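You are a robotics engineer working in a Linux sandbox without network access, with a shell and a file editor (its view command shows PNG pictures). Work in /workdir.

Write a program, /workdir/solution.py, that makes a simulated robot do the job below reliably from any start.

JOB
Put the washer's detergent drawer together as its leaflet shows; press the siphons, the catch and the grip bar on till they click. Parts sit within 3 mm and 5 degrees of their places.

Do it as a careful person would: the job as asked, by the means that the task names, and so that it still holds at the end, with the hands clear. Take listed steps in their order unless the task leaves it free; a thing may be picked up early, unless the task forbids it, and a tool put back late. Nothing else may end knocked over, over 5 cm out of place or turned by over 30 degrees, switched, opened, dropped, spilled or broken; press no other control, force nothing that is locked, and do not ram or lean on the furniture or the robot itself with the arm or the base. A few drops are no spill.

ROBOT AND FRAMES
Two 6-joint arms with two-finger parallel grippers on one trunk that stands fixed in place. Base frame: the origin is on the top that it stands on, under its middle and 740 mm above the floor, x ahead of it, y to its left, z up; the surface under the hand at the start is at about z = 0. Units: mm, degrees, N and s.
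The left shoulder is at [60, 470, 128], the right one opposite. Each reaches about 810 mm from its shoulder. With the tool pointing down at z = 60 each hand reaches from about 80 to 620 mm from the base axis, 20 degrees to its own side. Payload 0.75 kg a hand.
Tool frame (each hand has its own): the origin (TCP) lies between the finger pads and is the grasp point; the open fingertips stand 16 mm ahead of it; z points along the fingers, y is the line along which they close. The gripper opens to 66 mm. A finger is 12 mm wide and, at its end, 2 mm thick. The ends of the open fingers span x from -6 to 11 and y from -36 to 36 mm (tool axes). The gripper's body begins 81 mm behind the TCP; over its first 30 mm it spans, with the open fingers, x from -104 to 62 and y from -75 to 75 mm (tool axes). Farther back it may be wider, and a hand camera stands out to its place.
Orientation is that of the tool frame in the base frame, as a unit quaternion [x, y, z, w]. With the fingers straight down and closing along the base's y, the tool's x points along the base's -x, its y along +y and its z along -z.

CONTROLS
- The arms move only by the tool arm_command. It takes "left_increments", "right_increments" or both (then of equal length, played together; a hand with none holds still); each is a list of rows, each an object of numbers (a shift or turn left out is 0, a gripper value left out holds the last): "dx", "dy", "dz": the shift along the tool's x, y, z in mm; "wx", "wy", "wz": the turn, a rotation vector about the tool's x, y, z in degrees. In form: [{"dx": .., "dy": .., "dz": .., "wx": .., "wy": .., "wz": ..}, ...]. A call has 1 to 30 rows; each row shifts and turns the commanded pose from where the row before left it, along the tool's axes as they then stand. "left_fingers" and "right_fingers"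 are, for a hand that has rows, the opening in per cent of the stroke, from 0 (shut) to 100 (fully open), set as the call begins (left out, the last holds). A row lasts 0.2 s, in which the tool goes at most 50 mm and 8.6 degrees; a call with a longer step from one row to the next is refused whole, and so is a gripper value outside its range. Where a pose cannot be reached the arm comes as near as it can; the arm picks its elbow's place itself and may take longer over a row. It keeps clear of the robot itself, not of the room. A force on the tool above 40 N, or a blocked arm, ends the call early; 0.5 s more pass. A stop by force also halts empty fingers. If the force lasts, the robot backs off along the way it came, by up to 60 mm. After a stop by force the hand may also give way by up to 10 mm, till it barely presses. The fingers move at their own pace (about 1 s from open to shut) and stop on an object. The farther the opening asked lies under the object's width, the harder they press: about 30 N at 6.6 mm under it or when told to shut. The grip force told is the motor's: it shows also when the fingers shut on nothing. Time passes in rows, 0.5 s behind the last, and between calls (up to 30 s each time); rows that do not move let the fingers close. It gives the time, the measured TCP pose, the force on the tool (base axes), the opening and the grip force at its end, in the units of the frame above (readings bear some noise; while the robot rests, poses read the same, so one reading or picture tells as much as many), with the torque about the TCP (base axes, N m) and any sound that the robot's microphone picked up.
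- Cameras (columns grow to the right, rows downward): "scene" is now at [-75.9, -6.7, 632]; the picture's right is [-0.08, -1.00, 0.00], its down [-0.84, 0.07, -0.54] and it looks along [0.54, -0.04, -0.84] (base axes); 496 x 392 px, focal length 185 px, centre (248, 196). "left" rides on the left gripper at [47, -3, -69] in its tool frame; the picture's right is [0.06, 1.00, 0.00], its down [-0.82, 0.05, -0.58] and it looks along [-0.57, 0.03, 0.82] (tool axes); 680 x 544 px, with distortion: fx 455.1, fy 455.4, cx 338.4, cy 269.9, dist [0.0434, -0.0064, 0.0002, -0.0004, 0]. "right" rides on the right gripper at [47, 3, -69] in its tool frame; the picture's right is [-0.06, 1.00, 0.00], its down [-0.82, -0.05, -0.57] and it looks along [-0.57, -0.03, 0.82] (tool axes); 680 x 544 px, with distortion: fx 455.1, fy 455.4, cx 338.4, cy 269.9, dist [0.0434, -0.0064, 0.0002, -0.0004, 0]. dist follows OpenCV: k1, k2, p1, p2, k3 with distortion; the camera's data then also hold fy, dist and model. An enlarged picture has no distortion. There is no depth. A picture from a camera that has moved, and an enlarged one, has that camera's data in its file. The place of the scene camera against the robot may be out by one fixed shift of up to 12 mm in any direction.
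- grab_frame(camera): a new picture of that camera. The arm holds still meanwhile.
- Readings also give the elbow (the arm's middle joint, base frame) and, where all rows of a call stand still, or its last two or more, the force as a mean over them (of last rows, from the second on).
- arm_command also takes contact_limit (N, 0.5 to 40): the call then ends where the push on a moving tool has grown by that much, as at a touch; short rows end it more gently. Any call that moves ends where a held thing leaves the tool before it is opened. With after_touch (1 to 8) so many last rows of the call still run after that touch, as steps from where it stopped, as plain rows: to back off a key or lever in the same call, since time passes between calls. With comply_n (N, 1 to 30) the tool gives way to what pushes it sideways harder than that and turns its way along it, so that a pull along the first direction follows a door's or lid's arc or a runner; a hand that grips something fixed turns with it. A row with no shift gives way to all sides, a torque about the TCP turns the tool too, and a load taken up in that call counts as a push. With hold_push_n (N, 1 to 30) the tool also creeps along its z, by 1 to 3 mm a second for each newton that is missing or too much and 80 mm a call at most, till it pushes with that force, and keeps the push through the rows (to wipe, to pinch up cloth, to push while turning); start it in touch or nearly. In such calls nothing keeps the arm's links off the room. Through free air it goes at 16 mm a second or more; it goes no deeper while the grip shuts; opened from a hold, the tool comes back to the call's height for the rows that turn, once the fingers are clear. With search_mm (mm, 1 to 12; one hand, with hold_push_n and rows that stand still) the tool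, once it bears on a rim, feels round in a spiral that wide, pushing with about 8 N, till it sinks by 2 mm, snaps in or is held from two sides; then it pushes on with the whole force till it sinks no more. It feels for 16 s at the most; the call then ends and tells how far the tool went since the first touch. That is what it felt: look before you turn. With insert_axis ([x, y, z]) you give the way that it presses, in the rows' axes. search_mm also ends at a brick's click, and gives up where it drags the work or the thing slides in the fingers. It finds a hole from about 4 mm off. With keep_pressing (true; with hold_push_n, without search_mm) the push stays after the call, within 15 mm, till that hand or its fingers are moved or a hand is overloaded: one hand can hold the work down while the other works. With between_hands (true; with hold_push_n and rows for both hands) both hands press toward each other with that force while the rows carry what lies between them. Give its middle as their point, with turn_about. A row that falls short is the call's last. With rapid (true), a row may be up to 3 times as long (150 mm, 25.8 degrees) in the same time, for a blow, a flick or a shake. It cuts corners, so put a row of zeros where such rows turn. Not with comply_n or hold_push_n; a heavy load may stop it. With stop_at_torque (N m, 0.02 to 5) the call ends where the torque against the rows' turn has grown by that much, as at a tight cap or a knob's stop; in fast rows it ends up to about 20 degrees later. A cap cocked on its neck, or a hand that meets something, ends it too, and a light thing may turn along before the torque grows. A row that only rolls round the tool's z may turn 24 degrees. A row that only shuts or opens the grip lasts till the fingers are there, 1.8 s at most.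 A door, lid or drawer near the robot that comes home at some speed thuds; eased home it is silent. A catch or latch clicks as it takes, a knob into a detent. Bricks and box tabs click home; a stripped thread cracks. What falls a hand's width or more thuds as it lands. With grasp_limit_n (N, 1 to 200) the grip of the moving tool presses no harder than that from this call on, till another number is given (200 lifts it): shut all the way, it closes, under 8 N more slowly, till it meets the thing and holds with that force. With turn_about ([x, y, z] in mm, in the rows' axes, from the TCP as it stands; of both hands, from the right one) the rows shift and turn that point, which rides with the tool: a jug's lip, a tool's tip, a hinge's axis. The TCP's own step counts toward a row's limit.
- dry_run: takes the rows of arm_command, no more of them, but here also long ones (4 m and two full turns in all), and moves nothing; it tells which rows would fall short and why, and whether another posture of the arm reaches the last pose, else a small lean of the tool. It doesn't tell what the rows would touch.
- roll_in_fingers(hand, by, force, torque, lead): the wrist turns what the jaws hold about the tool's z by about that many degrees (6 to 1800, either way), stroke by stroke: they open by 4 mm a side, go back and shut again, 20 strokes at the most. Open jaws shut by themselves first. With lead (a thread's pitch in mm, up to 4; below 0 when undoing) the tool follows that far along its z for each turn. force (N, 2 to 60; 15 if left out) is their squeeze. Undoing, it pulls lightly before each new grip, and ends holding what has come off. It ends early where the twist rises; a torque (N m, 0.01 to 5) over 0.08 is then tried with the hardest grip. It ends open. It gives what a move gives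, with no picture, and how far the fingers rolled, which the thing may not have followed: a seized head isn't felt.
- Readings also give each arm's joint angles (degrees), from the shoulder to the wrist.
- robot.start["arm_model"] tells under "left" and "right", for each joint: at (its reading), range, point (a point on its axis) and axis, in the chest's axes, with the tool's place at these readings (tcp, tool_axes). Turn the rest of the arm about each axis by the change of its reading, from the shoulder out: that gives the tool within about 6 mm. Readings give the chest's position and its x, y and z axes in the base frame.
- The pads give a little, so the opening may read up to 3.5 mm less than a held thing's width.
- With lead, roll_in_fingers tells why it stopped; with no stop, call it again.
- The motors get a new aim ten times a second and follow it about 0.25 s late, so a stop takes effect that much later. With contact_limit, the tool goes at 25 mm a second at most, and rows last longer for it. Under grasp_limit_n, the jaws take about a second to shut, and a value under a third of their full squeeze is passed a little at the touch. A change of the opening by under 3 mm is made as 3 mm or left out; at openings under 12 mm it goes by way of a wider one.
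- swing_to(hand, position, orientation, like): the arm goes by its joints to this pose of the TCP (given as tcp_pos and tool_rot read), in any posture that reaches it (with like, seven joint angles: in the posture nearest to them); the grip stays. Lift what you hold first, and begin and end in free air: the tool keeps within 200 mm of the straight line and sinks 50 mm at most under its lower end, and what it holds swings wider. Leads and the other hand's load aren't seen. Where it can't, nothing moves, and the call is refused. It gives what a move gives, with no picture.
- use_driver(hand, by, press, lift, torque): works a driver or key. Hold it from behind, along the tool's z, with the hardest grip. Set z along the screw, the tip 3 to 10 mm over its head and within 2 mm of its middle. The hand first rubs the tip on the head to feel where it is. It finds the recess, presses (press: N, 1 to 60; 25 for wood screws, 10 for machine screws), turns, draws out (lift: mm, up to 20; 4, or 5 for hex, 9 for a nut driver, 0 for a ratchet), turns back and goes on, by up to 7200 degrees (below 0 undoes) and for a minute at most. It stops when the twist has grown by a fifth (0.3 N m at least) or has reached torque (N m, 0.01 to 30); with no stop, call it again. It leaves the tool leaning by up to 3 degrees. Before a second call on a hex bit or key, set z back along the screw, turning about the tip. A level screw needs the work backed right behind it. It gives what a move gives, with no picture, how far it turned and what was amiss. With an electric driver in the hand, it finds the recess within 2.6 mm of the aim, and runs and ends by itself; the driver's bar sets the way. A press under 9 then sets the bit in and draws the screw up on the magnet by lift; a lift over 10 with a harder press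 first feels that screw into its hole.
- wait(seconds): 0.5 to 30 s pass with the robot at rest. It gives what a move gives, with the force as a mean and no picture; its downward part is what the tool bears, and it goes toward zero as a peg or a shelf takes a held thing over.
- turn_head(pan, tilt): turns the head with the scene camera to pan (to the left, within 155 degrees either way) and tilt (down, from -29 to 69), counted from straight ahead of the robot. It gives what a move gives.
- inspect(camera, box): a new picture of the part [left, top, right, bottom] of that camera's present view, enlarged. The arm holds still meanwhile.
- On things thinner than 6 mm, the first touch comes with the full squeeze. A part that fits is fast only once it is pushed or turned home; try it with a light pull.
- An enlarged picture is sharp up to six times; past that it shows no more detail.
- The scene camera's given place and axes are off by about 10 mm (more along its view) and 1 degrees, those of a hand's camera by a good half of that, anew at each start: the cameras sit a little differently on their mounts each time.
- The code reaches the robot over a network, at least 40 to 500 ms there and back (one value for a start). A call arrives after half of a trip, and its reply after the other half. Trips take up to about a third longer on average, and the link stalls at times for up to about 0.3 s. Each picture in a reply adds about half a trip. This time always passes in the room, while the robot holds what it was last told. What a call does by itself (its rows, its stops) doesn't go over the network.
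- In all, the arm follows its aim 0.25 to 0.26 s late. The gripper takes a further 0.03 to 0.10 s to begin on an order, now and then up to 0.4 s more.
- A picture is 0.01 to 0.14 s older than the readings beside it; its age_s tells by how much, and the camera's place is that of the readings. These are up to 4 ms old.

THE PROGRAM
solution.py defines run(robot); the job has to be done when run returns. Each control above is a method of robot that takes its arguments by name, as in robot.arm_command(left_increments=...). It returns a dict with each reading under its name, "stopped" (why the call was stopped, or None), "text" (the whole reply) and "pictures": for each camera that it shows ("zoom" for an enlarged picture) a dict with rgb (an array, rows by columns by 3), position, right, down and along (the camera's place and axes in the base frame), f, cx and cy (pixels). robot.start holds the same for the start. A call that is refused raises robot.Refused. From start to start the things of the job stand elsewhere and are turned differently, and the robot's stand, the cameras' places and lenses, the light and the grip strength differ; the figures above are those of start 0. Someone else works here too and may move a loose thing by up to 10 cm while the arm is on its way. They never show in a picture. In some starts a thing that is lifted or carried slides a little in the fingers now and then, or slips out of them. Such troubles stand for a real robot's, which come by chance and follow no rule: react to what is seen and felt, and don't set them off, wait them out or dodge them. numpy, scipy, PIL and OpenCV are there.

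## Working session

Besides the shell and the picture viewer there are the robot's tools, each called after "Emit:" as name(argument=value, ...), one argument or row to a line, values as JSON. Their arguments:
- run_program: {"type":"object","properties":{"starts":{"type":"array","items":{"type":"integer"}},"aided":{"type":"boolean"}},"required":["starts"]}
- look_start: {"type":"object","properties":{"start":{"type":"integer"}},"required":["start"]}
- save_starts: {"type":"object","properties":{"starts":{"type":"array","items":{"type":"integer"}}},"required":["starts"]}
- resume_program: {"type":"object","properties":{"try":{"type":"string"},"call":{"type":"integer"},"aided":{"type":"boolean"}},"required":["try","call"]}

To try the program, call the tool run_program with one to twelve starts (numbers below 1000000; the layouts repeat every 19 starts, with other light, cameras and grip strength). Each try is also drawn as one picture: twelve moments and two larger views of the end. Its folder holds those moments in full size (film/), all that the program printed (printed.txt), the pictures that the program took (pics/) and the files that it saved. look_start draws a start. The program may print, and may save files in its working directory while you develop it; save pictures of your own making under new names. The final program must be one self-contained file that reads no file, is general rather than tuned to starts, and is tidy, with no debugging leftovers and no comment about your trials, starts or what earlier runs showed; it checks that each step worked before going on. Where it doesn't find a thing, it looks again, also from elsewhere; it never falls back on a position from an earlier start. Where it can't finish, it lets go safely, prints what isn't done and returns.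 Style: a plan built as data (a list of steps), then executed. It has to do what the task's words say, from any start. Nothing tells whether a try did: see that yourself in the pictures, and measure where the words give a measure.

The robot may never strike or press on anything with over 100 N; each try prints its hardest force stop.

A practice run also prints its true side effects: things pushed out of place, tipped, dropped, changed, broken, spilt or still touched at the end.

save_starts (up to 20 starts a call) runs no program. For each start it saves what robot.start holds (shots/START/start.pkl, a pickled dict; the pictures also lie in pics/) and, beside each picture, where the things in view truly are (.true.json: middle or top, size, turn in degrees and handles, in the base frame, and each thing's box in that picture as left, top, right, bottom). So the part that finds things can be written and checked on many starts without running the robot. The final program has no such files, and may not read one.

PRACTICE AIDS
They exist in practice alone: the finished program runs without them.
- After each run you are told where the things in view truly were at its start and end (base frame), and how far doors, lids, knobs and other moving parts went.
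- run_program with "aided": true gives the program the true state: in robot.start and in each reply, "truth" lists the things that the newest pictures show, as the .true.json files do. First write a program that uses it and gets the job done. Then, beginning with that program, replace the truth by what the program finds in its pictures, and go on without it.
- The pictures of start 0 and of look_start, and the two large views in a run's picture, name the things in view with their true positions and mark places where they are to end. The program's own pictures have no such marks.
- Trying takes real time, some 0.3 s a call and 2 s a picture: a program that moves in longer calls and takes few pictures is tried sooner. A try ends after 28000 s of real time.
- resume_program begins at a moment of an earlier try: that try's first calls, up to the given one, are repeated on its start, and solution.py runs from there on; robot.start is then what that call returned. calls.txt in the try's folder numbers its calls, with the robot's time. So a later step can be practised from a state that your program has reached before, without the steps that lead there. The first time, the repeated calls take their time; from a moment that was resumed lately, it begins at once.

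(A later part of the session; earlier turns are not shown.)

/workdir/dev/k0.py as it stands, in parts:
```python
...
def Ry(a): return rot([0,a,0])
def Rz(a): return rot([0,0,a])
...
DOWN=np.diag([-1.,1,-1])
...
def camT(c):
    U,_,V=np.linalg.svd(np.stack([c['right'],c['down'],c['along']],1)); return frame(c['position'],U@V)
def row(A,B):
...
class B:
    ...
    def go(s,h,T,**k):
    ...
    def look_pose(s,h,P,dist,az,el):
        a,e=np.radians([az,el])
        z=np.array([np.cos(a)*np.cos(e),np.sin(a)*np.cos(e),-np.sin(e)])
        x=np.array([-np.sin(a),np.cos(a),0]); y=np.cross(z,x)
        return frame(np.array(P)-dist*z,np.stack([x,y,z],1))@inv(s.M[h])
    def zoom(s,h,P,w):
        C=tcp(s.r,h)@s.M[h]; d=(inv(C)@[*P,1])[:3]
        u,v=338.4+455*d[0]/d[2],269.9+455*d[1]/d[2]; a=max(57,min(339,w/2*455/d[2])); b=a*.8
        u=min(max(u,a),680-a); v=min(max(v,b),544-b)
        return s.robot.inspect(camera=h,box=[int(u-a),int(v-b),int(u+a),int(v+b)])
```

View /tmp/m.png

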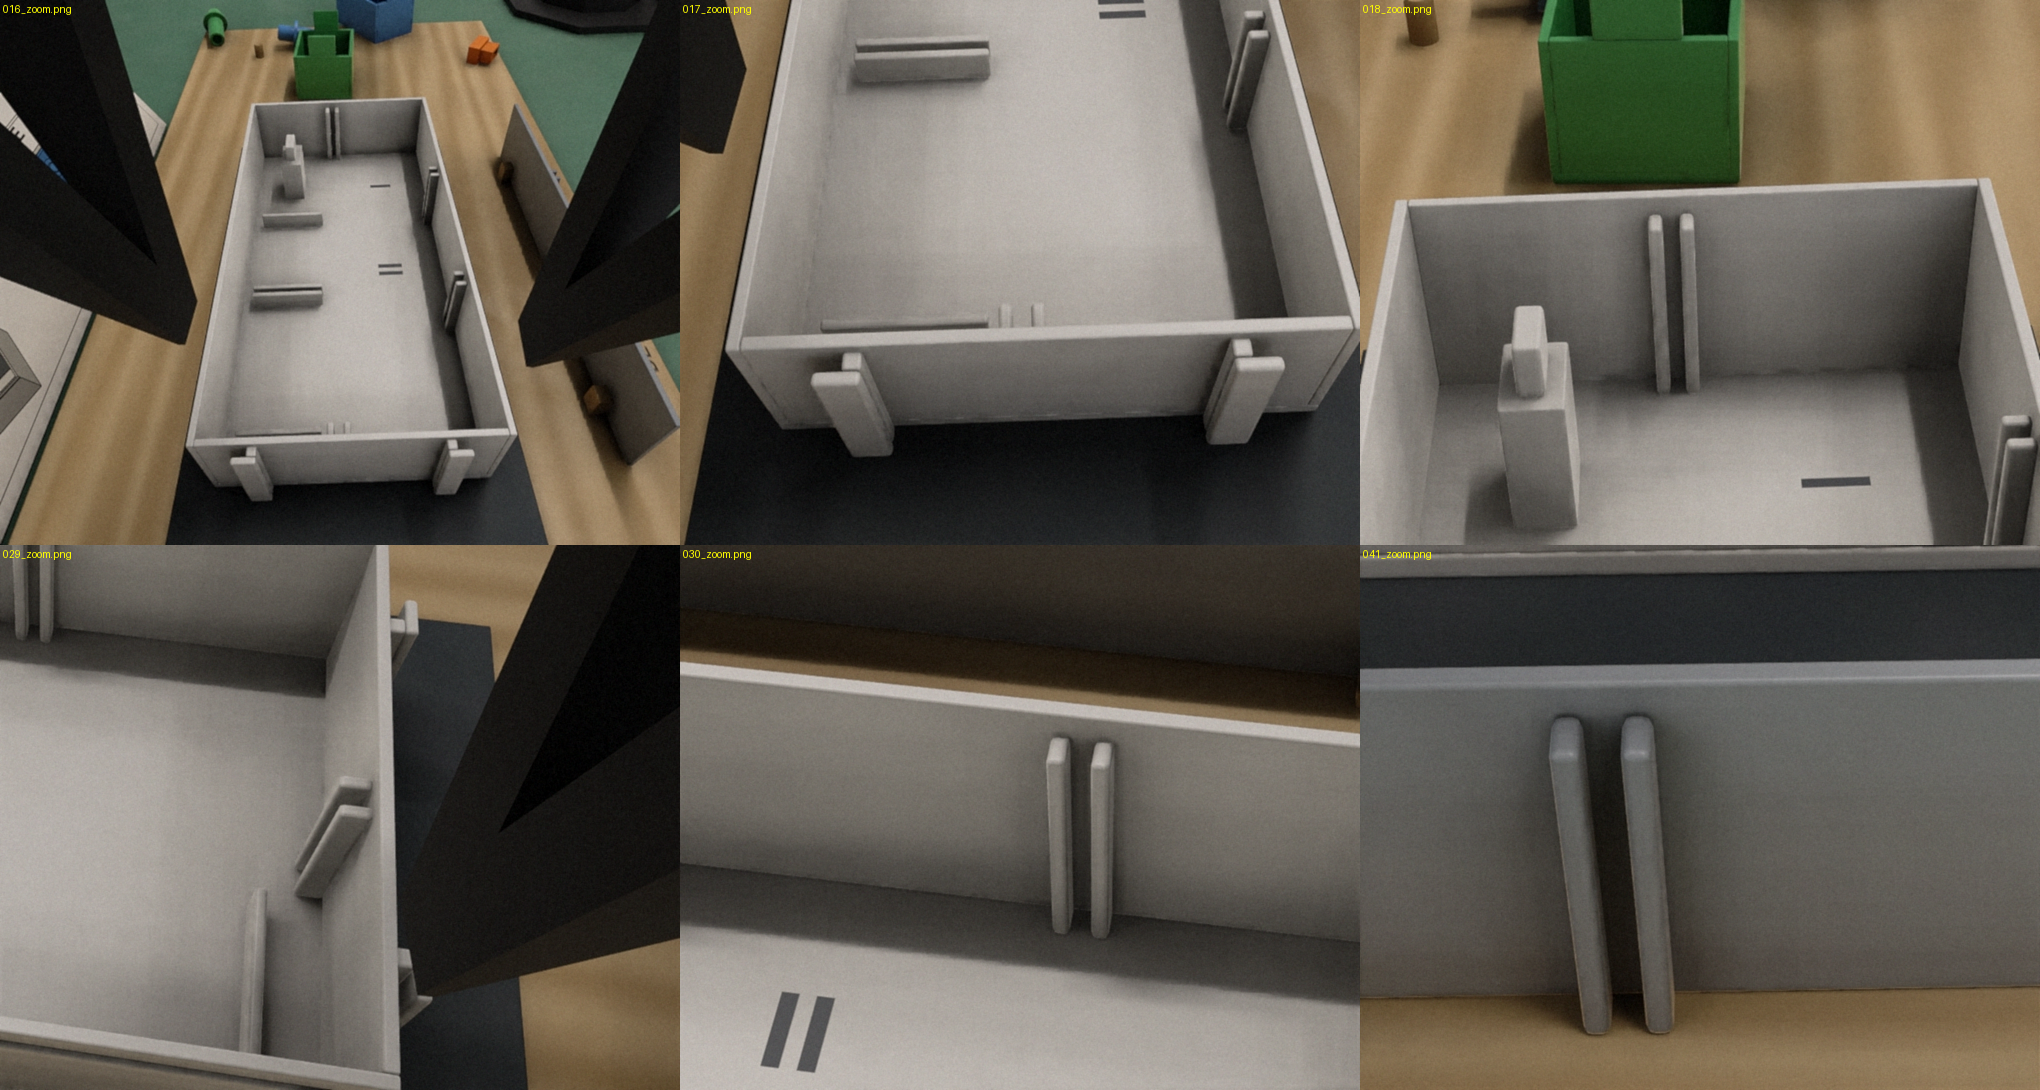

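View /tmp/m2.png

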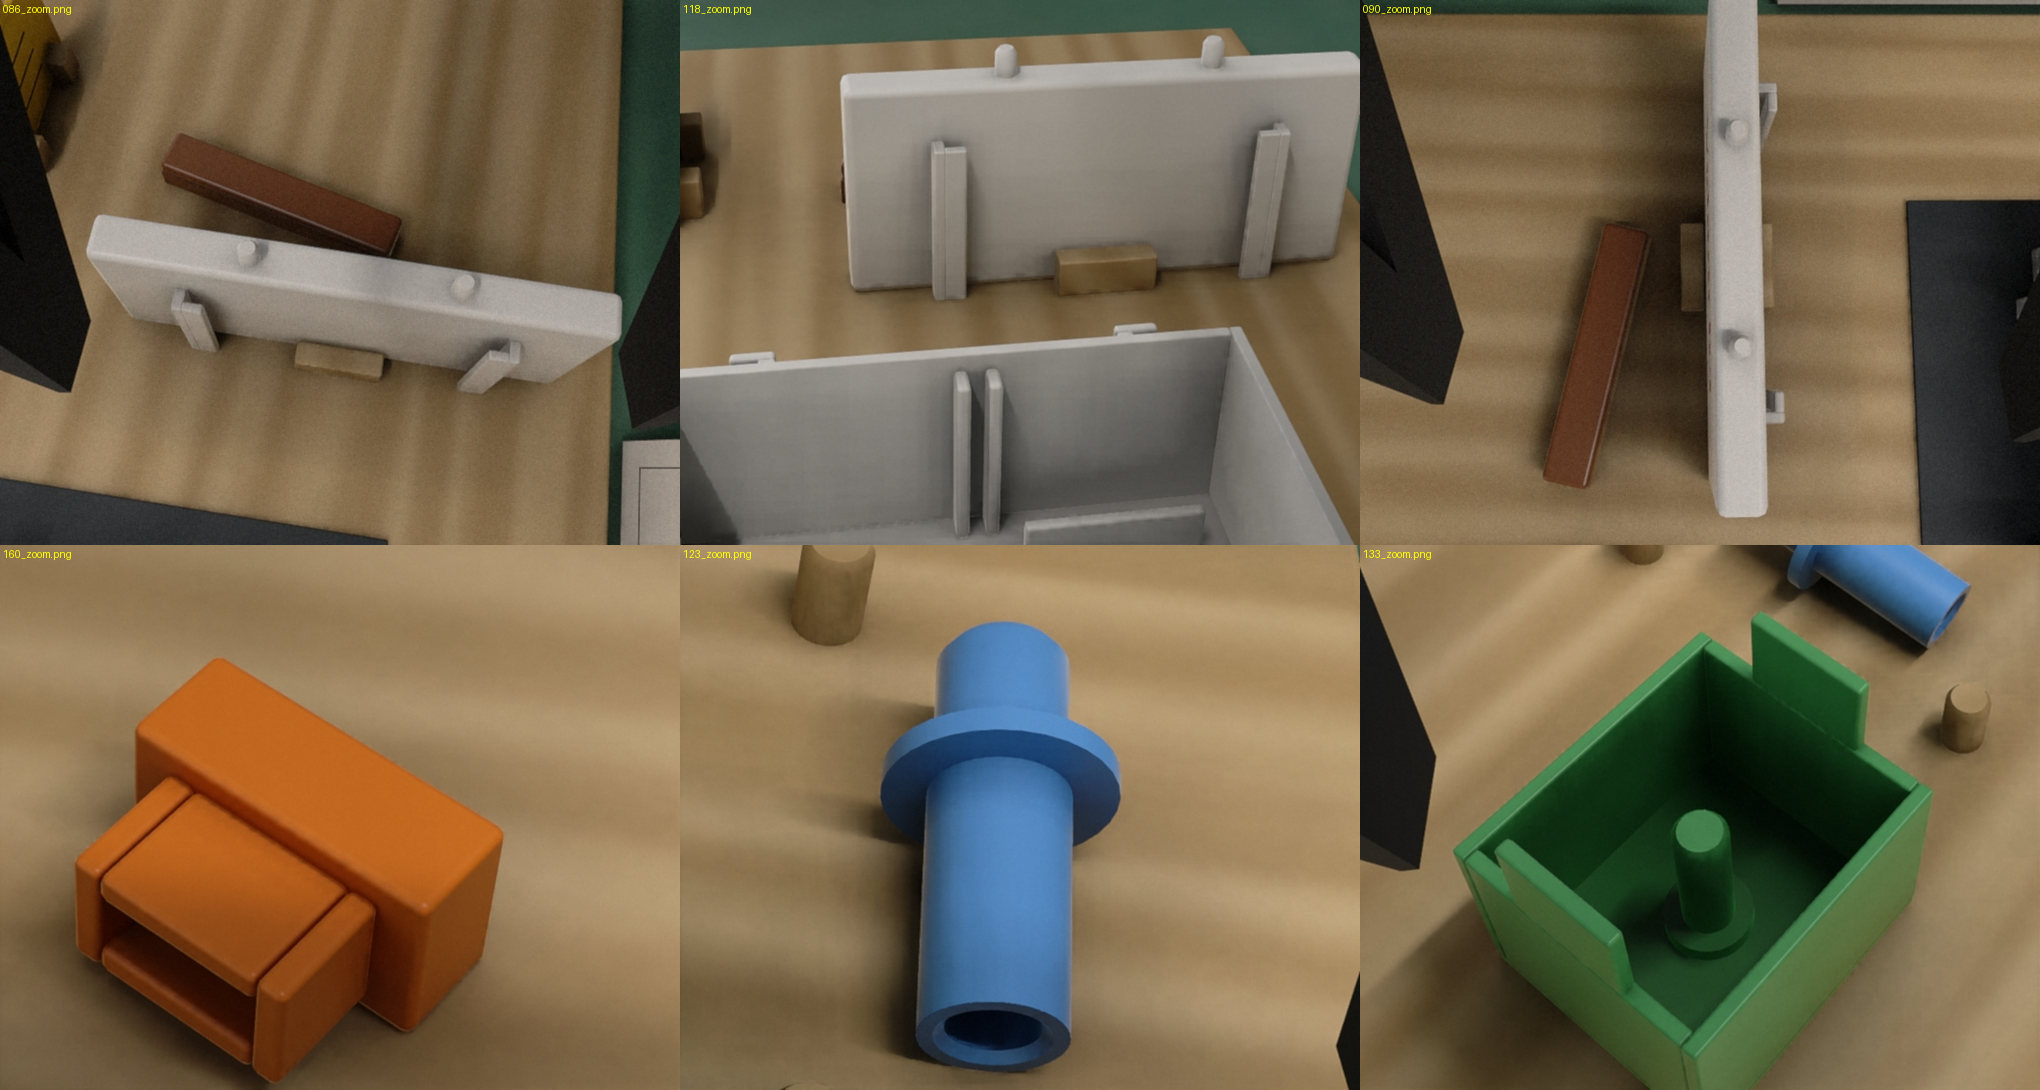

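```bash
cd /workdir; cat > dev/a_geom.py <<'E'
"""Puts the washer's detergent drawer together, in the order of its leaflet.

Every part has a small model made of boxes and cylinders. The hand cameras fit these models to the
edges in their pictures; one hand carries a part while the other watches it from the side, and the
part is steered into its place on the drawer body by what both cameras measure.
Units are mm, degrees and N. Poses are 4 x 4 matrices.
"""
import itertools
from dataclasses import dataclass, field

import cv2
import numpy as np
from scipy.spatial.transform import Rotation

# ---------------------------------------------------------------- poses

UP = np.array([0.0, 0.0, 1.0])


def rot(vector):
    return cv2.Rodrigues(np.radians(np.asarray(vector, float)))[0]


def rot_x(angle):
    return rot([angle, 0, 0])


def rot_y(angle):
    return rot([0, angle, 0])


def rot_z(angle):
    return rot([0, 0, angle])


def rotvec(pose):
    return np.degrees(Rotation.from_matrix(pose[:3, :3]).as_rotvec())


def frame(point=(0, 0, 0), axes=None):
    pose = np.eye(4)
    pose[:3, 3] = point
    if axes is not None:
        pose[:3, :3] = axes
    return pose


def inv(pose):
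    return frame(-pose[:3, :3].T @ pose[:3, 3], pose[:3, :3].T)


def apply(pose, points):
    return np.asarray(points, float) @ pose[:3, :3].T + pose[:3, 3]


def unit(vector):
    vector = np.asarray(vector, float)
    return vector / (np.linalg.norm(vector, axis=-1, keepdims=True) + 1e-12)


def norm(vector):
    return float(np.linalg.norm(vector))


def shifted(pose, shift):
    return frame(shift) @ pose


def nudged(pose, twist, pivot=None):
    """The pose shifted by twist[:3] and turned by twist[3:] about a pivot (its origin if none)."""
    pivot = pose[:3, 3] if pivot is None else pivot
    turn = rot(twist[3:])
    return frame(turn @ (pose[:3, 3] - pivot) + pivot + twist[:3], turn @ pose[:3, :3])


def twist_between(start, end, pivot=None):
    """The twist with which `nudged` takes start to end."""
    pivot = start[:3, 3] if pivot is None else pivot
    motion = end @ inv(start)
    return np.r_[apply(motion, pivot) - pivot, rotvec(motion)]


def blend(start, end, share):
    return nudged(start, share * twist_between(start, end))


def angle_between(first, second):
    return float(np.degrees(np.arccos(np.clip(unit(first) @ unit(second), -1, 1))))


# ---------------------------------------------------------------- shapes

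def box(x, y, z, bevel=0.0):
    """A box between the given (low, high) pairs; a single number is a width about zero."""
    spans = [(-s / 2, s / 2) if np.isscalar(s) else (min(s), max(s)) for s in (x, y, z)]
    return [s[0] for s in spans] + [s[1] for s in spans] + [bevel]


def rod(radius, z, x=0.0, y=0.0, chamfer=0.0):
    """An upright cylinder, with a chamfer round its top."""
    return [x, y, radius, z[0], z[1], chamfer]


def ring(radius, z, x=0.0, y=0.0, spacing=0.8):
    """Points and tangents of a level circle."""
    angles = np.linspace(0, 2 * np.pi, 4 * int(2 + np.pi * radius / spacing / 2), endpoint=False)
    out = np.stack([np.cos(angles), np.sin(angles), 0 * angles], 1)
    return out * radius + [x, y, z], np.cross(UP, out)


def outline(x, y, z):
    """Points and tangents of a level rectangle."""
    corners = np.array([[x[0], y[0], z], [x[1], y[0], z], [x[1], y[1], z], [x[0], y[1], z]], float)
    points, tangents = [], []
    for start, end in zip(corners, np.roll(corners, -1, 0)):
        shares = spread(0, 1, 1 / norm(end - start))
        points.append(start + shares[:, None] * (end - start))
        tangents.append(np.tile(unit(end - start), (len(shares), 1)))
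    return np.concatenate(points), np.concatenate(tangents)


def spread(low, high, spacing):
    count = max(1, int(round((high - low) / spacing)))
    return low + (np.arange(count) + 0.5) * (high - low) / count


class Shape:
    """A union of boxes and upright cylinders, with the edges that a camera can see on it."""

    def __init__(self, boxes=(), rods=(), marks=(), spacing=1.0):
        self.boxes = np.array(boxes, float).reshape(-1, 7)
        self.rods = np.array(rods, float).reshape(-1, 6)
        self.marks = marks
        self.spacing = spacing
        corners = [np.array(list(itertools.product(*zip(b[:3], b[3:6])))) for b in self.boxes]
        corners += [np.concatenate([ring(r, z, x, y, r / 2)[0] for z in (low, high)])
                    for x, y, r, low, high, _ in self.rods]
        self.hulls = corners
        self.corners = np.concatenate(corners)
        self.low, self.high = self.corners.min(0), self.corners.max(0)
        self.middle = (self.low + self.high) / 2
        self.radius = norm(self.high - self.middle)
        self.creases = None

    def distance(self, points):
        """Signed distance of points from the surface."""
        best = np.full(len(points), np.inf)
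        if len(self.boxes):
            over = np.maximum(self.boxes[:, :3] - points[:, None], points[:, None] - self.boxes[:, 3:6])
            outside = np.sqrt((np.maximum(over, 0) ** 2).sum(2))
            best = (outside + np.minimum(over.max(2), 0)).min(1)
        for x, y, radius, low, high, _ in self.rods:
            side = np.hypot(points[:, 0] - x, points[:, 1] - y) - radius
            end = np.maximum(low - points[:, 2], points[:, 2] - high)
            gap = np.hypot(np.maximum(side, 0), np.maximum(end, 0)) + np.minimum(np.maximum(side, end), 0)
            best = np.minimum(best, gap)
        return best

    def hides(self, points, eye, margin=-0.05):
        """Which points are hidden from the eye by this shape, grown by a margin."""
        rays = (points - eye).astype(np.float32)
        rays[np.abs(rays) < 1e-6] = 1e-6
        hidden = np.zeros(len(points), bool)
        if len(self.boxes):
            enter, leave = np.float32(0), np.float32(1)
            for axis in range(3):
                step = 1 / rays[:, axis]
                low = np.outer((self.boxes[:, axis] - margin - eye[axis]).astype(np.float32), step)
                high = np.outer((self.boxes[:, axis + 3] + margin - eye[axis]).astype(np.float32), step)
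                enter = np.maximum(enter, np.minimum(low, high))
                leave = np.minimum(leave, np.maximum(low, high))
            hidden |= (enter < leave).any(0)
        rays = rays.astype(float)
        for x, y, radius, low, high, chamfer in self.rods:
            offset = eye[:2] - [x, y]
            square, along = (rays[:, :2] ** 2).sum(1), rays[:, :2] @ offset
            root = np.sqrt(np.maximum(along ** 2 - square * (offset @ offset - (radius + margin) ** 2), 0))
            ends = np.outer([low - margin - eye[2], high - chamfer + margin - eye[2]], 1 / rays[:, 2])
            enter = np.maximum(np.maximum((-along - root) / square, ends.min(0)), 0)
            hidden |= enter < np.minimum(np.minimum((-along + root) / square, ends.max(0)), 1)
        return hidden

    def raw_creases(self):
        """Rows of point, tangent, the two face normals and the bevel, along all edges of the solids."""
        rows = []

        def add(points, tangents, first, second, bevel):
            parts = [np.broadcast_to(part, points.shape) for part in (points, tangents, first, second)]
            rows.append(np.concatenate(parts + [np.full((len(points), 1), bevel)], 1))

        axes = np.eye(3)
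        for b in self.boxes:
            for axis, one, two in itertools.product(range(3), (0, 1), (0, 1)):
                i, j = (axis + 1) % 3, (axis + 2) % 3
                steps = spread(b[axis] + b[6], b[axis + 3] - b[6], self.spacing)
                points = np.outer(steps, axes[axis]) + axes[i] * b[i + 3 * one] + axes[j] * b[j + 3 * two]
                add(points, axes[axis], axes[i] * (2 * one - 1), axes[j] * (2 * two - 1), b[6])
        for x, y, radius, low, high, chamfer in self.rods:
            for size, height, side in ((radius, low, -1), (radius - chamfer, high, 1)):
                points, tangents = ring(size, height, x, y)
                out = np.cross(tangents, UP)
                add(points, tangents, unit(out + UP) if chamfer and side > 0 else out, side * UP, 0)
        return np.concatenate(rows)

    def free_creases(self, rows):
        """Which of these lie on an outer edge of the whole shape."""
        points, first, second = rows[:, :3], rows[:, 6:9], rows[:, 9:12]
        probes = (first + second, first - second, second - first)
        free = np.all([self.distance(points + 0.1 * probe) > 0 for probe in probes], 0)
        return free | (np.abs((first * second).sum(1)) > 0.5)

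    def edges(self, eye):
        """Points, tangents and outward normals (zero off the outline) of the edges that face the eye."""
        if self.creases is None:
            rows = self.raw_creases()
            self.creases = rows[self.free_creases(rows)]
        points, tangents, first, second = np.split(self.creases[:, :12], 4, 1)
        sight = unit(eye - points)
        facing = np.stack([(first * sight).sum(1), (second * sight).sum(1)])
        rim = facing.min(0) < 0.03
        out = unit(np.cross(tangents, sight))
        out *= np.sign((out * (first + second)).sum(1))[:, None]
        rounding = np.where(rim[:, None], out, unit(first + second)) - first - second
        keep = facing.max(0) > 0
        found = [(points[keep], (rounding * self.creases[:, 12:])[keep], tangents[keep], (out * rim[:, None])[keep])]
        for x, y, radius, low, high, chamfer in self.rods:
            offset = eye[:2] - [x, y]
            if norm(offset) > 1.5 * radius:
                heights = np.outer(spread(low, high - chamfer, 0.8), UP)
                for side in (-1, 1):
                    angle = np.arctan2(offset[1], offset[0]) + side * np.arccos(radius / norm(offset))
                    out = np.array([np.cos(angle), np.sin(angle), 0]) + 0 * heights
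                    found.append((heights + [x, y, 0] + radius * out, 0 * out, UP + 0 * out, out))
        found += [(points, 0 * points, tangents, 0 * points) for points, tangents in self.marks]
        return [np.concatenate(part) for part in zip(*found)]

    def skin(self, spacing):
        """Points spread over the surface."""
        points = []
        for b in self.boxes:
            steps = [np.linspace(b[i], b[i + 3], 2 + int((b[i + 3] - b[i]) / spacing)) for i in range(3)]
            grid = np.stack(np.meshgrid(*steps), -1).reshape(-1, 3)
            points.append(grid[((grid == b[:3]) | (grid == b[3:6])).any(1)])
        for x, y, radius, low, high, _ in self.rods:
            heights = np.linspace(low, high, 2 + int((high - low) / spacing))
            points += [ring(radius, z, x, y, spacing)[0] for z in heights]
        return np.concatenate(points)


E
cat > dev/v0.py <<'E'
# first tracker, for measuring the parts
import json,glob,sys
from PIL import Image
np.set_printoptions(precision=2,suppress=True,linewidth=200)
class Pic:
    def __init__(s,path):
        c=json.load(open(path[:-4]+'.json')); s.rgb=np.array(Image.open(path).convert('RGB')); s.path=path
        U,_,V=np.linalg.svd(np.stack([c['right'],c['down'],c['along']],1)); s.read=frame(c['position'],U@V)
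        s.T=s.read.copy(); s.f=c['f']; s.c=np.array([c['cx'],c['cy']])-0.5
        s.img=cv2.GaussianBlur(s.rgb.astype(np.float32),(0,0),1.0)
        s.dark=cv2.dilate((cv2.GaussianBlur(s.rgb.max(2),(0,0),2)<24).astype(np.uint8),np.ones((13,13)))
    def px(s,P,T=None):
        C=apply(inv(s.T if T is None else T),P); return s.c+s.f*C[:,:2]/C[:,2:],C
def samples(pic,shape,T,step=5):
    eye=apply(inv(T),pic.T[:3,3]); p,r,t,o=shape.edges(eye)
    uv,C=pic.px(apply(T,p+r)); h,w=pic.rgb.shape[:2]
    k=np.flatnonzero((C[:,2]>10)&(uv>4).all(1)&(uv<[w-5,h-5]).all(1))
    if len(k): k=k[::max(1,int(step/(pic.f/np.median(C[k,2]))/shape.spacing))]
    k=k[~shape.hides(p[k],eye)]
    k=k[pic.dark[uv[k,1].astype(int),uv[k,0].astype(int)]==0]
    return k,(p+r)[k],t[k],o[k]
def match(pic,P,t,reach):
    uv,C=pic.px(P); d=pic.px(P+0.1*t)[0]-uv; ln=np.linalg.norm(d,axis=1)/(0.1*pic.f/C[:,2]); d=unit(d); n=d[:,::-1]*[1,-1]
    L=int(reach)+2; off=np.arange(-L,L+1)
    prof=0
    for a in (-2.5,0,2.5):
        g=((uv+a*d)[:,None]+off[None,:,None]*n[:,None]).astype(np.float32)
        prof=prof+cv2.remap(pic.img,g,None,cv2.INTER_LINEAR,borderMode=cv2.BORDER_REPLICATE)/3
    g=np.linalg.norm(prof[:,2:]-prof[:,:-2],axis=2)/2/1.73
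    pk=(g[:,1:-1]>=g[:,:-2])&(g[:,1:-1]>g[:,2:]); s=g[:,1:-1]**2/(g[:,1:-1]**2+2.5**2)*pk
    j=(s*np.exp(-.5*(off[2:-2]/(.6*reach))**2)).argmax(1); i=np.arange(len(j))
    a,b,c=g[i,j],g[i,j+1],g[i,j+2]
    return uv,n,off[2:-2][j]+np.clip(.5*(a-c)/(a-2*b+c-1e-6),-.5,.5),s[i,j]*(ln>.3)
def jac(pic,P,n,piv):
    C=apply(inv(pic.T),P)
    g=(np.c_[n,-(n*C[:,:2]).sum(1)/C[:,2]]*pic.f/C[:,2:])@pic.T[:3,:3].T
    return np.c_[g,np.radians(np.cross(P-piv,g))]
def track(pic,shape,T,sched=(24,16,12,8,6,4,3,3),sig=(8,8,8,3,3,3)):
    T0=T
    for reach in sched:
        k,P,t,o=samples(pic,shape,T,8 if reach>6 else 5)
        if len(k)<10: return T,0
        W=apply(T,P); uv,n,e,s=match(pic,W,t@T[:3,:3].T,reach); piv=W.mean(0); J=jac(pic,W,n,piv)
        x=np.zeros(6); pr=np.diag(1/np.array(sig,float)**2)*reach**2/4
        for it in range(4):
            w=s/(1+((e-J@x)/(reach/(3+it)))**2)
            x=np.linalg.solve(J.T@(J*w[:,None])+pr,J.T@(w*e))
        T=nudged(T,x,piv)
    return T,float((s*np.exp(-.5*e**2/1.5**2)).mean())
def search(pics,shape,T,span=(14,3)):
    """shift hypotheses in the picture plane, then refine"""
    pic=pics[0]; rng=np.random.default_rng(0); res=[]
    for i in range(span[0]):
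        tw=np.r_[pic.T[:3,:3]@(rng.normal(size=3)*[1,1,.3]*span[1]),0,0,0]*(i>0)
        T1,sc=track(pic,shape,nudged(T,tw),(40,30,24,16,12,8,6,4,3,3)); res.append((sc,i,T1))
    res.sort(reverse=True); return res[0][2],res[0][0]
def draw(pic,items,sc=1):
    im=cv2.resize(pic.rgb,None,fx=sc,fy=sc,interpolation=cv2.INTER_CUBIC)
    for shape,T in items:
        k,P,t,o=samples(pic,shape,T,4)
        if not len(k): continue
        for u in (pic.px(apply(T,P))[0]+.5)*sc-.5: cv2.circle(im,tuple((u*16).round().astype(int)),6,(255,0,0),-1,cv2.LINE_AA,4)
    return im
def sheet(ims,cols,out='/tmp/m.png',sc=1,flip=True):
    ims=[cv2.resize(i[::-1,::-1] if flip else i,None,fx=sc,fy=sc,interpolation=cv2.INTER_AREA) for i in ims]
    h=max(i.shape[0] for i in ims); w=max(i.shape[1] for i in ims)
    M=np.zeros((h*((len(ims)+cols-1)//cols),w*cols,3),np.uint8)
    for k,i in enumerate(ims): M[k//cols*h:k//cols*h+i.shape[0],k%cols*w:k%cols*w+i.shape[1]]=i
    Image.fromarray(M).save(out)
def pnp(pic,pts,uvs,flipped=True):
    h,w=pic.rgb.shape[:2]; uvs=np.array(uvs,float)
    if flipped: uvs=[w-1,h-1]-uvs
    K=np.array([[pic.f,0,pic.c[0]],[0,pic.f,pic.c[1]],[0,0,1]])
    ok,r,t=cv2.solvePnP(np.array(pts,float),uvs,K,None,flags=cv2.SOLVEPNP_SQPNP)
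    return pic.T@frame(t.ravel(),cv2.Rodrigues(r)[0])
def back(pic,T,uv,axis,val,flipped=True):
    h,w=pic.rgb.shape[:2]; uv=np.array(uv,float)
    if flipped: uv=[w-1,h-1]-uv
    C=inv(T)@pic.T; d=C[:3,:3]@np.r_[(uv-pic.c)/pic.f,1]
    return C[:3,3]+d*(val-C[axis,3])/d[axis]
E
cat > /tmp/t.py <<'E'
exec(open('/workdir/dev/a_geom.py').read()); exec(open('/workdir/dev/v0.py').read())
D='/workdir/runs/007_start0/pics/%03d_zoom.png'
b=Shape([box(130,260,(0,3)),box((62,65),260,(3,52)),box((-62,-65),260,(3,52)),box(124,(127,130),(3,52)),box(124,(-127,-130),(3,52))])
p=Pic(D%16)
T=pnp(p,[(65,130,52),(-65,130,52),(-65,-130,52),(65,-130,52)],[(187,440),(517,431),(424,97),(252,102)])
T,sc=track(p,b,T,(6,4,3,3,2,2,2)); print(T,sc,rotvec(T))
C=inv(T)@p.T
for i in (17,18):
    q=Pic(D%i); q.T=C
    if i==17:
        for nm,uv,z in [('hookLa',(811-680,374),48),('hookLb',(860-680,372),48),('hookLc',(842-680,354),48),('hookLd',(861-680,353),48),('hookRa',(1284-680,358),48),('hookRb',(1236-680,359),48),('hookRc',(1234-680,341),48),('rib1',(856-680,40),15),('rib1',(990-680,35),15),('rib2',(853-680,57),15),('rib2',(990-680,51),15),('rib0',(822-680,323),15),('rib0',(988-680,316),15),('slot',(1001-680,306),48),('slot',(1043-680,305),48),('ns',(1246-680,33),48),('ns',(1244-680,13),48),('II',(1099-680,12),3),('II',(1145-680,17),3)]:
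            print(nm,back(q,np.eye(4),uv,2,z))
    else:
        for nm,uv,z in [('slot',(1649-1360,216),48),('slot',(1694-1360,214),48),('I',(1801-1360,480),3),('I',(1871-1360,485),3),('post',(1513-1360,529),3),('post',(1578-1360,526),3),('ns',(2004-1360,419),48),('ns',(2009-1360,441),48)]:
            print(nm,back(q,np.eye(4),uv,2,z))
        y=back(q,np.eye(4),(1513-1360,529),2,3)[1]
        print(back(q,np.eye(4),(1499-1360,408),1,y),back(q,np.eye(4),(1513-1360,337),1,y-3))
for nm,uv,z in [('rib3',(263,213),15),('rib3',(323,212),15),('II',(379,264),3),('II',(402,274),3)]: print(nm,back(p,T,uv,2,z))
E
python3 /tmp/t.py
```

```text
[[  1.    -0.03   0.03 386.59]
 [  0.03   1.    -0.01   5.85]
 [ -0.03   0.01   1.    12.78]
 [  0.     0.     0.     1.  ]] 0.8855832229464934 [0.66 1.45 1.56]
hookLa [ 47.49 133.88  48.  ]
hookLb [ 37.56 133.83  48.  ]
hookLc [ 41.61 130.05  48.  ]
hookLd [ 37.72 129.98  48.  ]
hookRa [-48.27 134.    48.  ]
hookRb [-38.6  133.86  48.  ]
hookRc [-38.82 130.21  48.  ]
rib1 [54.91 20.06 15.  ]
rib1 [13.2 20.  15. ]
rib2 [55.18 26.73 15.  ]
rib2 [13.2  26.33 15.  ]
rib0 [ 54.6  109.76  15.  ]
rib0 [ 13.59 109.48  15.  ]
slot [  8.89 121.07  48.  ]
slot [ -0.   121.18  48.  ]
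ns [-55.97  49.46  48.  ]
ns [-56.68  42.58  48.  ]
II [-22.46   2.     3.  ]
II [-37.48   4.9    3.  ]
slot [   9.25 -121.95   48.  ]
slot [  -0.59 -122.08   48.  ]
I [-22.44 -85.29   3.  ]
I [-37.91 -82.65   3.  ]
post [ 41.57 -72.19   3.  ]
post [ 27.31 -72.39   3.  ]
ns [-57.12 -45.74  48.  ]
ns [-57.07 -39.13  48.  ]
[ 40.72 -72.19  35.29] [ 36.32 -75.19  50.05]
rib3 [ 54.84 -44.99  15.  ]
rib3 [ 13.22 -43.75  15.  ]
II [-22.88  -4.58   3.  ]
II [-36.95   4.69   3.  ]
```

```bash
cd /workdir; cat > dev/bundle.py <<'E'
exec(open('/workdir/dev/a_geom.py').read()); exec(open('/workdir/dev/v0.py').read())
def group(ids,D):
    pics=[Pic(D%i) for i in ids]; G=[]
    for p in pics:
        if G and norm(G[-1][0].read[:3,3]-p.read[:3,3])<5: G[-1].append(p)
        else: G.append([p])
    return G
def pts_for(shape,base,eye):
    """points of `shape` with the topology of `base`"""
    rows=shape.raw_creases(); shape.creases=rows[base.mask]
    p,r,t,o=shape.edges(eye); return p+r
import builtins
_spread=spread; _ring=ring; COUNTS=[]; MODE=['free']; POS=[0]
def spread(low,high,spacing):
    c=max(1,int(round((high-low)/spacing)))
    if MODE[0]=='rec': COUNTS.append(c)
    if MODE[0]=='play': c=COUNTS[POS[0]]; POS[0]+=1
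    return low+(np.arange(c)+.5)*(high-low)/c
def ring(radius,z,x=0.,y=0.,spacing=.8):
    n=4*int(2+np.pi*radius/spacing/2)
    if MODE[0]=='rec': COUNTS.append(n)
    if MODE[0]=='play': n=COUNTS[POS[0]]; POS[0]+=1
    a=np.linspace(0,2*np.pi,n,endpoint=False); out=np.stack([np.cos(a),np.sin(a),0*a],1)
    return out*radius+[x,y,z],np.cross(UP,out)
def bundle(make,par,fixed,obs,sched=(10,8,6,5,4,3,3),sigma=2.0):
    """obs: list of [pic,T] with T the part's pose in that pic's world"""
    names=[n for n in par if n not in fixed]
    for reach in sched:
        H=np.eye(len(names))*(reach/3/sigma)**2; g=np.zeros(len(names)); keep=[]; tot=[]
        base=make(par); rows=base.raw_creases(); mask=base.free_creases(rows)
        for ob in obs:
            pic,T=ob; eye=apply(inv(T),pic.T[:3,3])
            def P_of(pp,mode):
                MODE[0]=mode; POS[0]=0
                if mode=='rec': COUNTS.clear()
                s=make(pp); s.creases=s.raw_creases()[mask]; p,r,t,o=s.edges(eye); MODE[0]='free'; return p+r,s
            P0,s0=P_of(par,'rec'); k,P,t,o=samples(pic,s0,T,4)
            if len(k)<20: continue
            W=apply(T,P); uv,n,e,s=match(pic,W,t@T[:3,:3].T,reach); piv=W.mean(0); J=jac(pic,W,n,piv)
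            A=np.zeros((len(k),len(names)))
            for j,nm in enumerate(names):
                P1,_=P_of({**par,nm:par[nm]+1e-4},'play')
                if len(P1)==len(P0): A[:,j]=(J[:,:3]*(((P1-P0)[k]/1e-4)@T[:3,:3].T)).sum(1)
            w=s/(1+(e/(reach/3))**2); Hp=J.T@(J*w[:,None])+np.eye(6)*.05; X=J.T@(A*w[:,None]); gp=J.T@(w*e)
            H+=A.T@(A*w[:,None])-X.T@np.linalg.solve(Hp,X); g+=A.T@(w*e)-X.T@np.linalg.solve(Hp,gp)
            keep.append((ob,Hp,X,gp,piv)); tot.append((s*np.exp(-.5*e**2/1.5**2)).mean())
        d=np.linalg.solve(H,g)
        for nm,v in zip(names,d): par[nm]+=v
        for ob,Hp,X,gp,piv in keep: ob[1]=nudged(ob[1],np.linalg.solve(Hp,gp-X@d),piv)
    sd=np.sqrt(np.diag(np.linalg.inv(H)))
    print(' '.join(f'{n}={par[n]:.2f}'+('?' if s>.2 else '') for n,s in zip(names,sd))); print('scores',np.array(tot))
    return par
E
cat > /tmp/t.py <<'E'
exec(open('/workdir/dev/bundle.py').read())
import pickle
D='/workdir/runs/007_start0/pics/%03d_zoom.png'
par=dict(L=130,W=65,H=52,wall=3,wall2=3,fl=3,sx=4.5,sg=2,st=3,sd=6,sh=47,ny1=46,ny2=-42.5,nd=6,ng=2,nt=3,nh=47,
 hx0=38,hx1=42,hx2=48,hy1=4,hy2=7,hh=47,hb=0.,r0=108.5,r1=25,r2=21,r3=-43,rt=3,rx0=13,rx1=55,rh=15,px=34.5,pw=14,py=-84,pl=22,ph=35,tw=7,tl=16,th=48,bv=.8,ex=1,ez0=44,ez1=47,el=120,mx0=-37.5,mx1=-22.5,mI=-84,mw=2.6,m2=3.3,m2c=0.,bw=0.3)
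def make(p):
    globals().update({'_'+k:v for k,v in p.items()})
    b=[box(2*_W,2*_L,(0,_fl))]
    for s in (1,-1):
        b+=[box((s*(_W-_wall),s*_W),2*_L,(_fl,_H),_bw),box(2*(_W-_wall),(s*(_L-_wall2),s*_L),(_fl,_H),_bw)]
        b+=[box((s*_hx0,s*_hx1),(_L,_L+_hy1),(_hb,_hh),_bv),box((s*_hx0,s*_hx2),(_L+_hy1,_L+_hy2),(_hb,_hh),_bv)]
        b+=[box((s*_W,s*(_W+_ex)),2*_el,(_ez0,_ez1))]
        for t in (1,-1): b+=[box((_sx+t*_sg,_sx+t*(_sg+_st)),(s*(_L-_wall2-_sd),s*(_L-_wall2)),(_fl,_sh),_bv)]
        for y in (_ny1,_ny2): b+=[box((_wall-_W,_wall-_W+_nd),(y+s*_ng,y+s*(_ng+_nt)),(_fl,_nh),_bv)]
    for y in (_r0,_r1,_r2,_r3): b+=[box((_rx0,_rx1),(y-_rt/2,y+_rt/2),(_fl,_rh),_bv)]
    b+=[box((_px-_pw/2,_px+_pw/2),(_py-_pl/2,_py+_pl/2),(_fl,_ph),_bv),box((_px-_tw/2,_px+_tw/2),(_py-_tl/2,_py+_tl/2),(_ph,_th),_bv)]
    return Shape(b,marks=[outline((_mx0,_mx1),(y-_mw/2,y+_mw/2),_fl+.1) for y in (_mI,_m2c+_m2,_m2c-_m2)])
ids=[4,6,7,10,11,13,16,17,18,22,23,24,28,29,30,34,35,36,95,96,97,100,101,102,106,107,108,112,113,114]
G=group(ids,D); S=make(par); obs=[]; T0=frame([389,0,11])
for g in G:
    T,sc=search(g,S,T0,(16,12)); print(g[0].path[-12:],round(sc,2),twist_between(T0,T))
    for p in g:
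        T1,sc=track(p,S,T,(10,8,6,4),sig=(1,1,1,.2,.2,.2)); obs.append([p,T1])
bundle(make,par,['L','hb'],obs)
pickle.dump((par,[(o[0].path,o[1]) for o in obs]),open('/tmp/body.pkl','wb'))
S=make(par)
sheet([draw(p,[(S,T)]) for p,T in obs if int(p.path[-12:-9]) in (4,13,17,29,97,108)],3)
E
time python3 /tmp/t.py
```

```text
004_zoom.png 0.74 [-4.22  8.7  -0.24  1.5   1.12  1.39]
010_zoom.png 0.72 [-3.53  9.08 -0.65  1.64  3.69  2.02]
016_zoom.png 0.81 [-2.21  6.05  1.98  0.73  1.14  1.62]
022_zoom.png 0.77 [-2.32  5.51  2.97  1.08  1.82  1.2 ]
028_zoom.png 0.77 [-1.1   4.26  3.94  0.    1.66  1.56]
034_zoom.png 0.55 [-0.28  5.89 -1.81  3.09 -0.57  1.16]
095_zoom.png 0.68 [-2.74  8.28  4.33  3.13  2.79 -4.18]
100_zoom.png 0.73 [ 6.79 12.12  9.72  3.5   1.75 -5.1 ]
106_zoom.png 0.77 [10.89 19.15 13.88  3.72 -0.23 -4.92]
112_zoom.png 0.46 [15.67  9.38 21.99  4.42 -3.73 -3.66]
W=65.46 H=52.43 wall=3.19 wall2=3.22 fl=3.43 sx=4.82 sg=1.90 st=3.13 sd=6.60 sh=47.56 ny1=45.57 ny2=-43.61 nd=6.00 ng=1.98 nt=3.07 nh=47.60 hx0=37.95 hx1=41.90 hx2=47.78 hy1=3.55 hy2=6.63 hh=49.18 r0=109.59 r1=24.55 r2=20.68 r3=-44.47 rt=3.07 rx0=14.07 rx1=55.64 rh=15.35 px=34.75 pw=14.25 py=-85.07 pl=24.09 ph=35.94 tw=6.15 tl=16.05 th=47.89 bv=1.06 ex=0.56 ez0=42.71 ez1=46.14 el=119.86 mx0=-37.58 mx1=-22.11 mI=-84.80 mw=3.16 m2=3.22 m2c=-0.01 bw=0.86
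scores [0.77 0.45 0.75 0.74 0.61 0.56 0.85 0.8  0.78 0.82 0.62 0.69 0.78 0.66 0.93 0.56 0.51 0.68 0.73 0.41 0.72 0.76 0.47 0.66 0.81 0.78 0.76 0.47 0.56 0.16]
real	2m37.686s
user	2m49.436s
sys	0m0.592s
```

View /tmp/m.png

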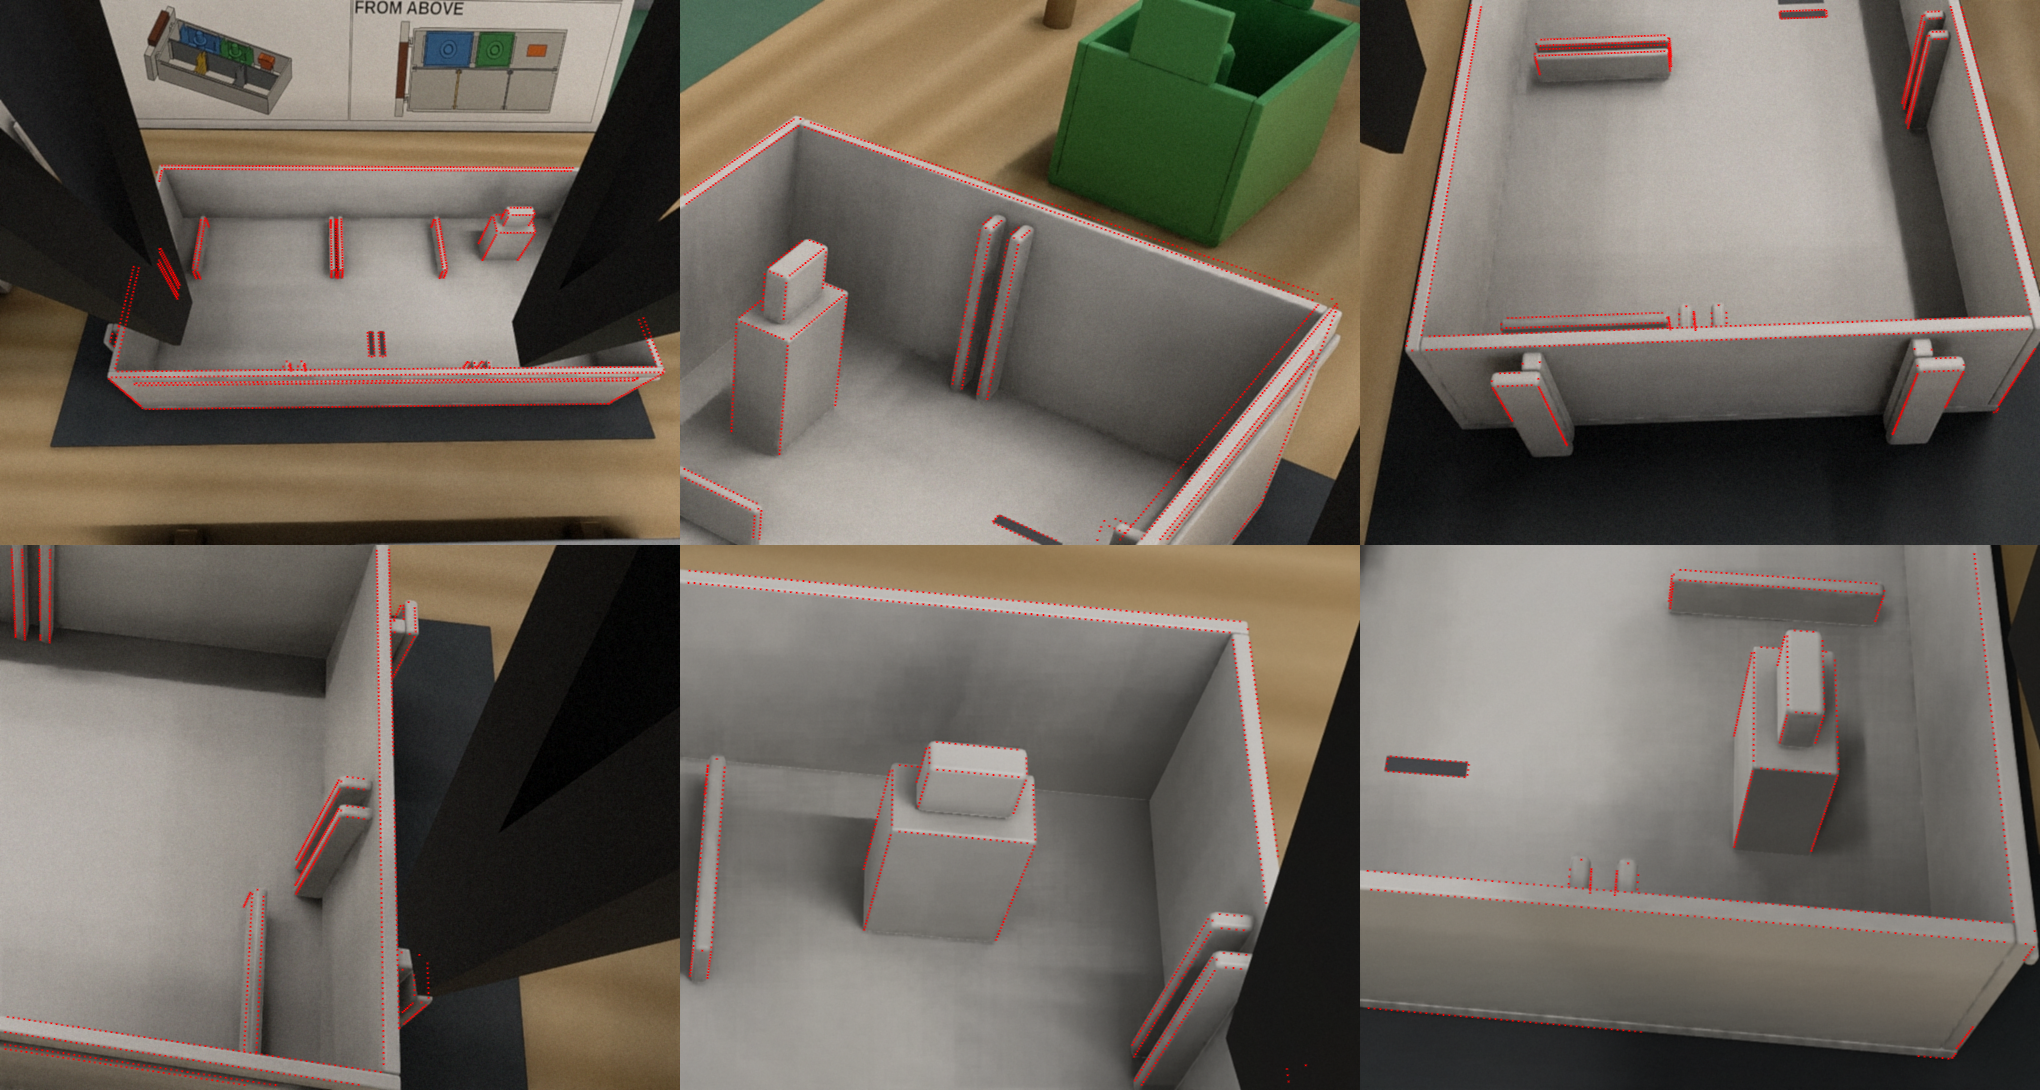

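```bash
cd /workdir; sed -i 's/),6,(255,0,0)/),11,(255,0,0)/' dev/v0.py; cat dev/k0.py > solution.py; cat >> solution.py <<'E'
def run(robot):
    b=B(robot)
    b.go('left',frame([330,250,250],DOWN))
    b.go('right',frame([330,-200,230],DOWN))
    b.go('left',b.look_pose('left',(330,-200,270),420,-90,0))
    for yaw in (0,-90,90):
        b.go('right',frame([330,-200,230],Rz(yaw)@DOWN),right_fingers=100)
        b.zoom('left',(330,-200,320),330); b.zoom('left',(330,-200,255),130)
        print(b.r['right_tcp_pos'],b.r['right_tool_rot'],b.r['right_finger_gap'])
    b.go('right',frame([330,-200,230],Rz(-90)@DOWN),right_fingers=0); b.go('right',b.cmd['right'])
    b.zoom('left',(330,-200,255),130); print(b.r['right_tcp_pos'],b.r['right_tool_rot'],b.r['right_finger_gap'])
    b.go('left',frame([300,350,250],DOWN))
    b.go('right',frame([300,-380,350],Ry(-55)@DOWN),right_fingers=100)
    for g in (100,75,50,30,15,5):
        b.go('right',b.cmd['right'],right_fingers=g);b.go('right',b.cmd['right'])
        robot.inspect(camera='right',box=[0,0,680,544]); print(g,b.r['right_finger_gap'])
E
```

```text
(no output)
```

Emit:
run_program(
  starts=[1],
)

```text
start 1: the program ran to its end; ended at 57 s after 35 calls; force stops 0; side effects: none; picture: runs/008_start1/film.png
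truly, at the start (base frame, mm): long divider middle [251.0, 0.0, 33.0], turned -90.0 degrees; short divider middle [259.0, 310.0, 40.0], turned -90.0 degrees; liquid flap middle [319.0, 310.0, 40.0], turned -90.0 degrees; softener cup middle [555.0, -363.0, 38.0], turned -173.0 degrees; bleach cup middle [384.0, -230.0, 39.0], turned -90.0 degrees; front panel middle [411.0, 398.0, 46.0], turned 93.0 degrees; softener siphon middle [437.0, -467.0, 13.0], turned 87.0 degrees; bleach siphon middle [461.0, -405.0, 16.0], turned -38.0 degrees; release catch middle [323.0, -272.0, 18.0], turned 178.0 degrees; grip bar middle [555.0, 291.0, 15.0], turned -104.0 degrees; drawer body middle [389.0, 4.0, 37.0], turned -90.0 degrees; detergent drawer board middle [379.0, 10.0, 12.0], turned -90.0 degrees; detergent drawer leaflet middle [649.0, 10.0, 133.0], turned -90.0 degrees
truly, at the end (base frame, mm): long divider middle [251.0, 0.0, 33.0], turned -90.0 degrees; short divider middle [259.0, 310.0, 40.0], turned -90.0 degrees; liquid flap middle [319.0, 310.0, 40.0], turned -90.0 degrees; softener cup middle [555.0, -363.0, 38.0], turned -173.0 degrees; bleach cup middle [384.0, -230.0, 39.0], turned -90.0 degrees; front panel middle [411.0, 398.0, 46.0], turned 93.0 degrees; softener siphon middle [437.0, -467.0, 13.0], turned 87.0 degrees; bleach siphon middle [461.0, -405.0, 16.0], turned -38.0 degrees; release catch middle [323.0, -272.0, 18.0], turned 178.0 degrees; grip bar middle [555.0, 291.0, 15.0], turned -104.0 degrees; detergent drawer board middle [379.0, 10.0, 12.0], turned -90.0 degrees; drawer body middle [389.0, 4.0, 37.0], turned -90.0 degrees
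[329.5, -202.1, 230.6] [-0.001, 1.0, -0.001, 0.0] 65.9
[329.9, -200.9, 230.7] [0.705, 0.709, 0.0, 0.0] 65.9
[329.8, -200.8, 230.9] [-0.706, 0.708, 0.0, 0.0] 65.9
[330.6, -200.3, 230.4] [0.707, 0.708, 0.001, 0.002] 0.0
100 65.9
75 49.9
50 33.0
30 20.0
15 9.9
5 4.0
```

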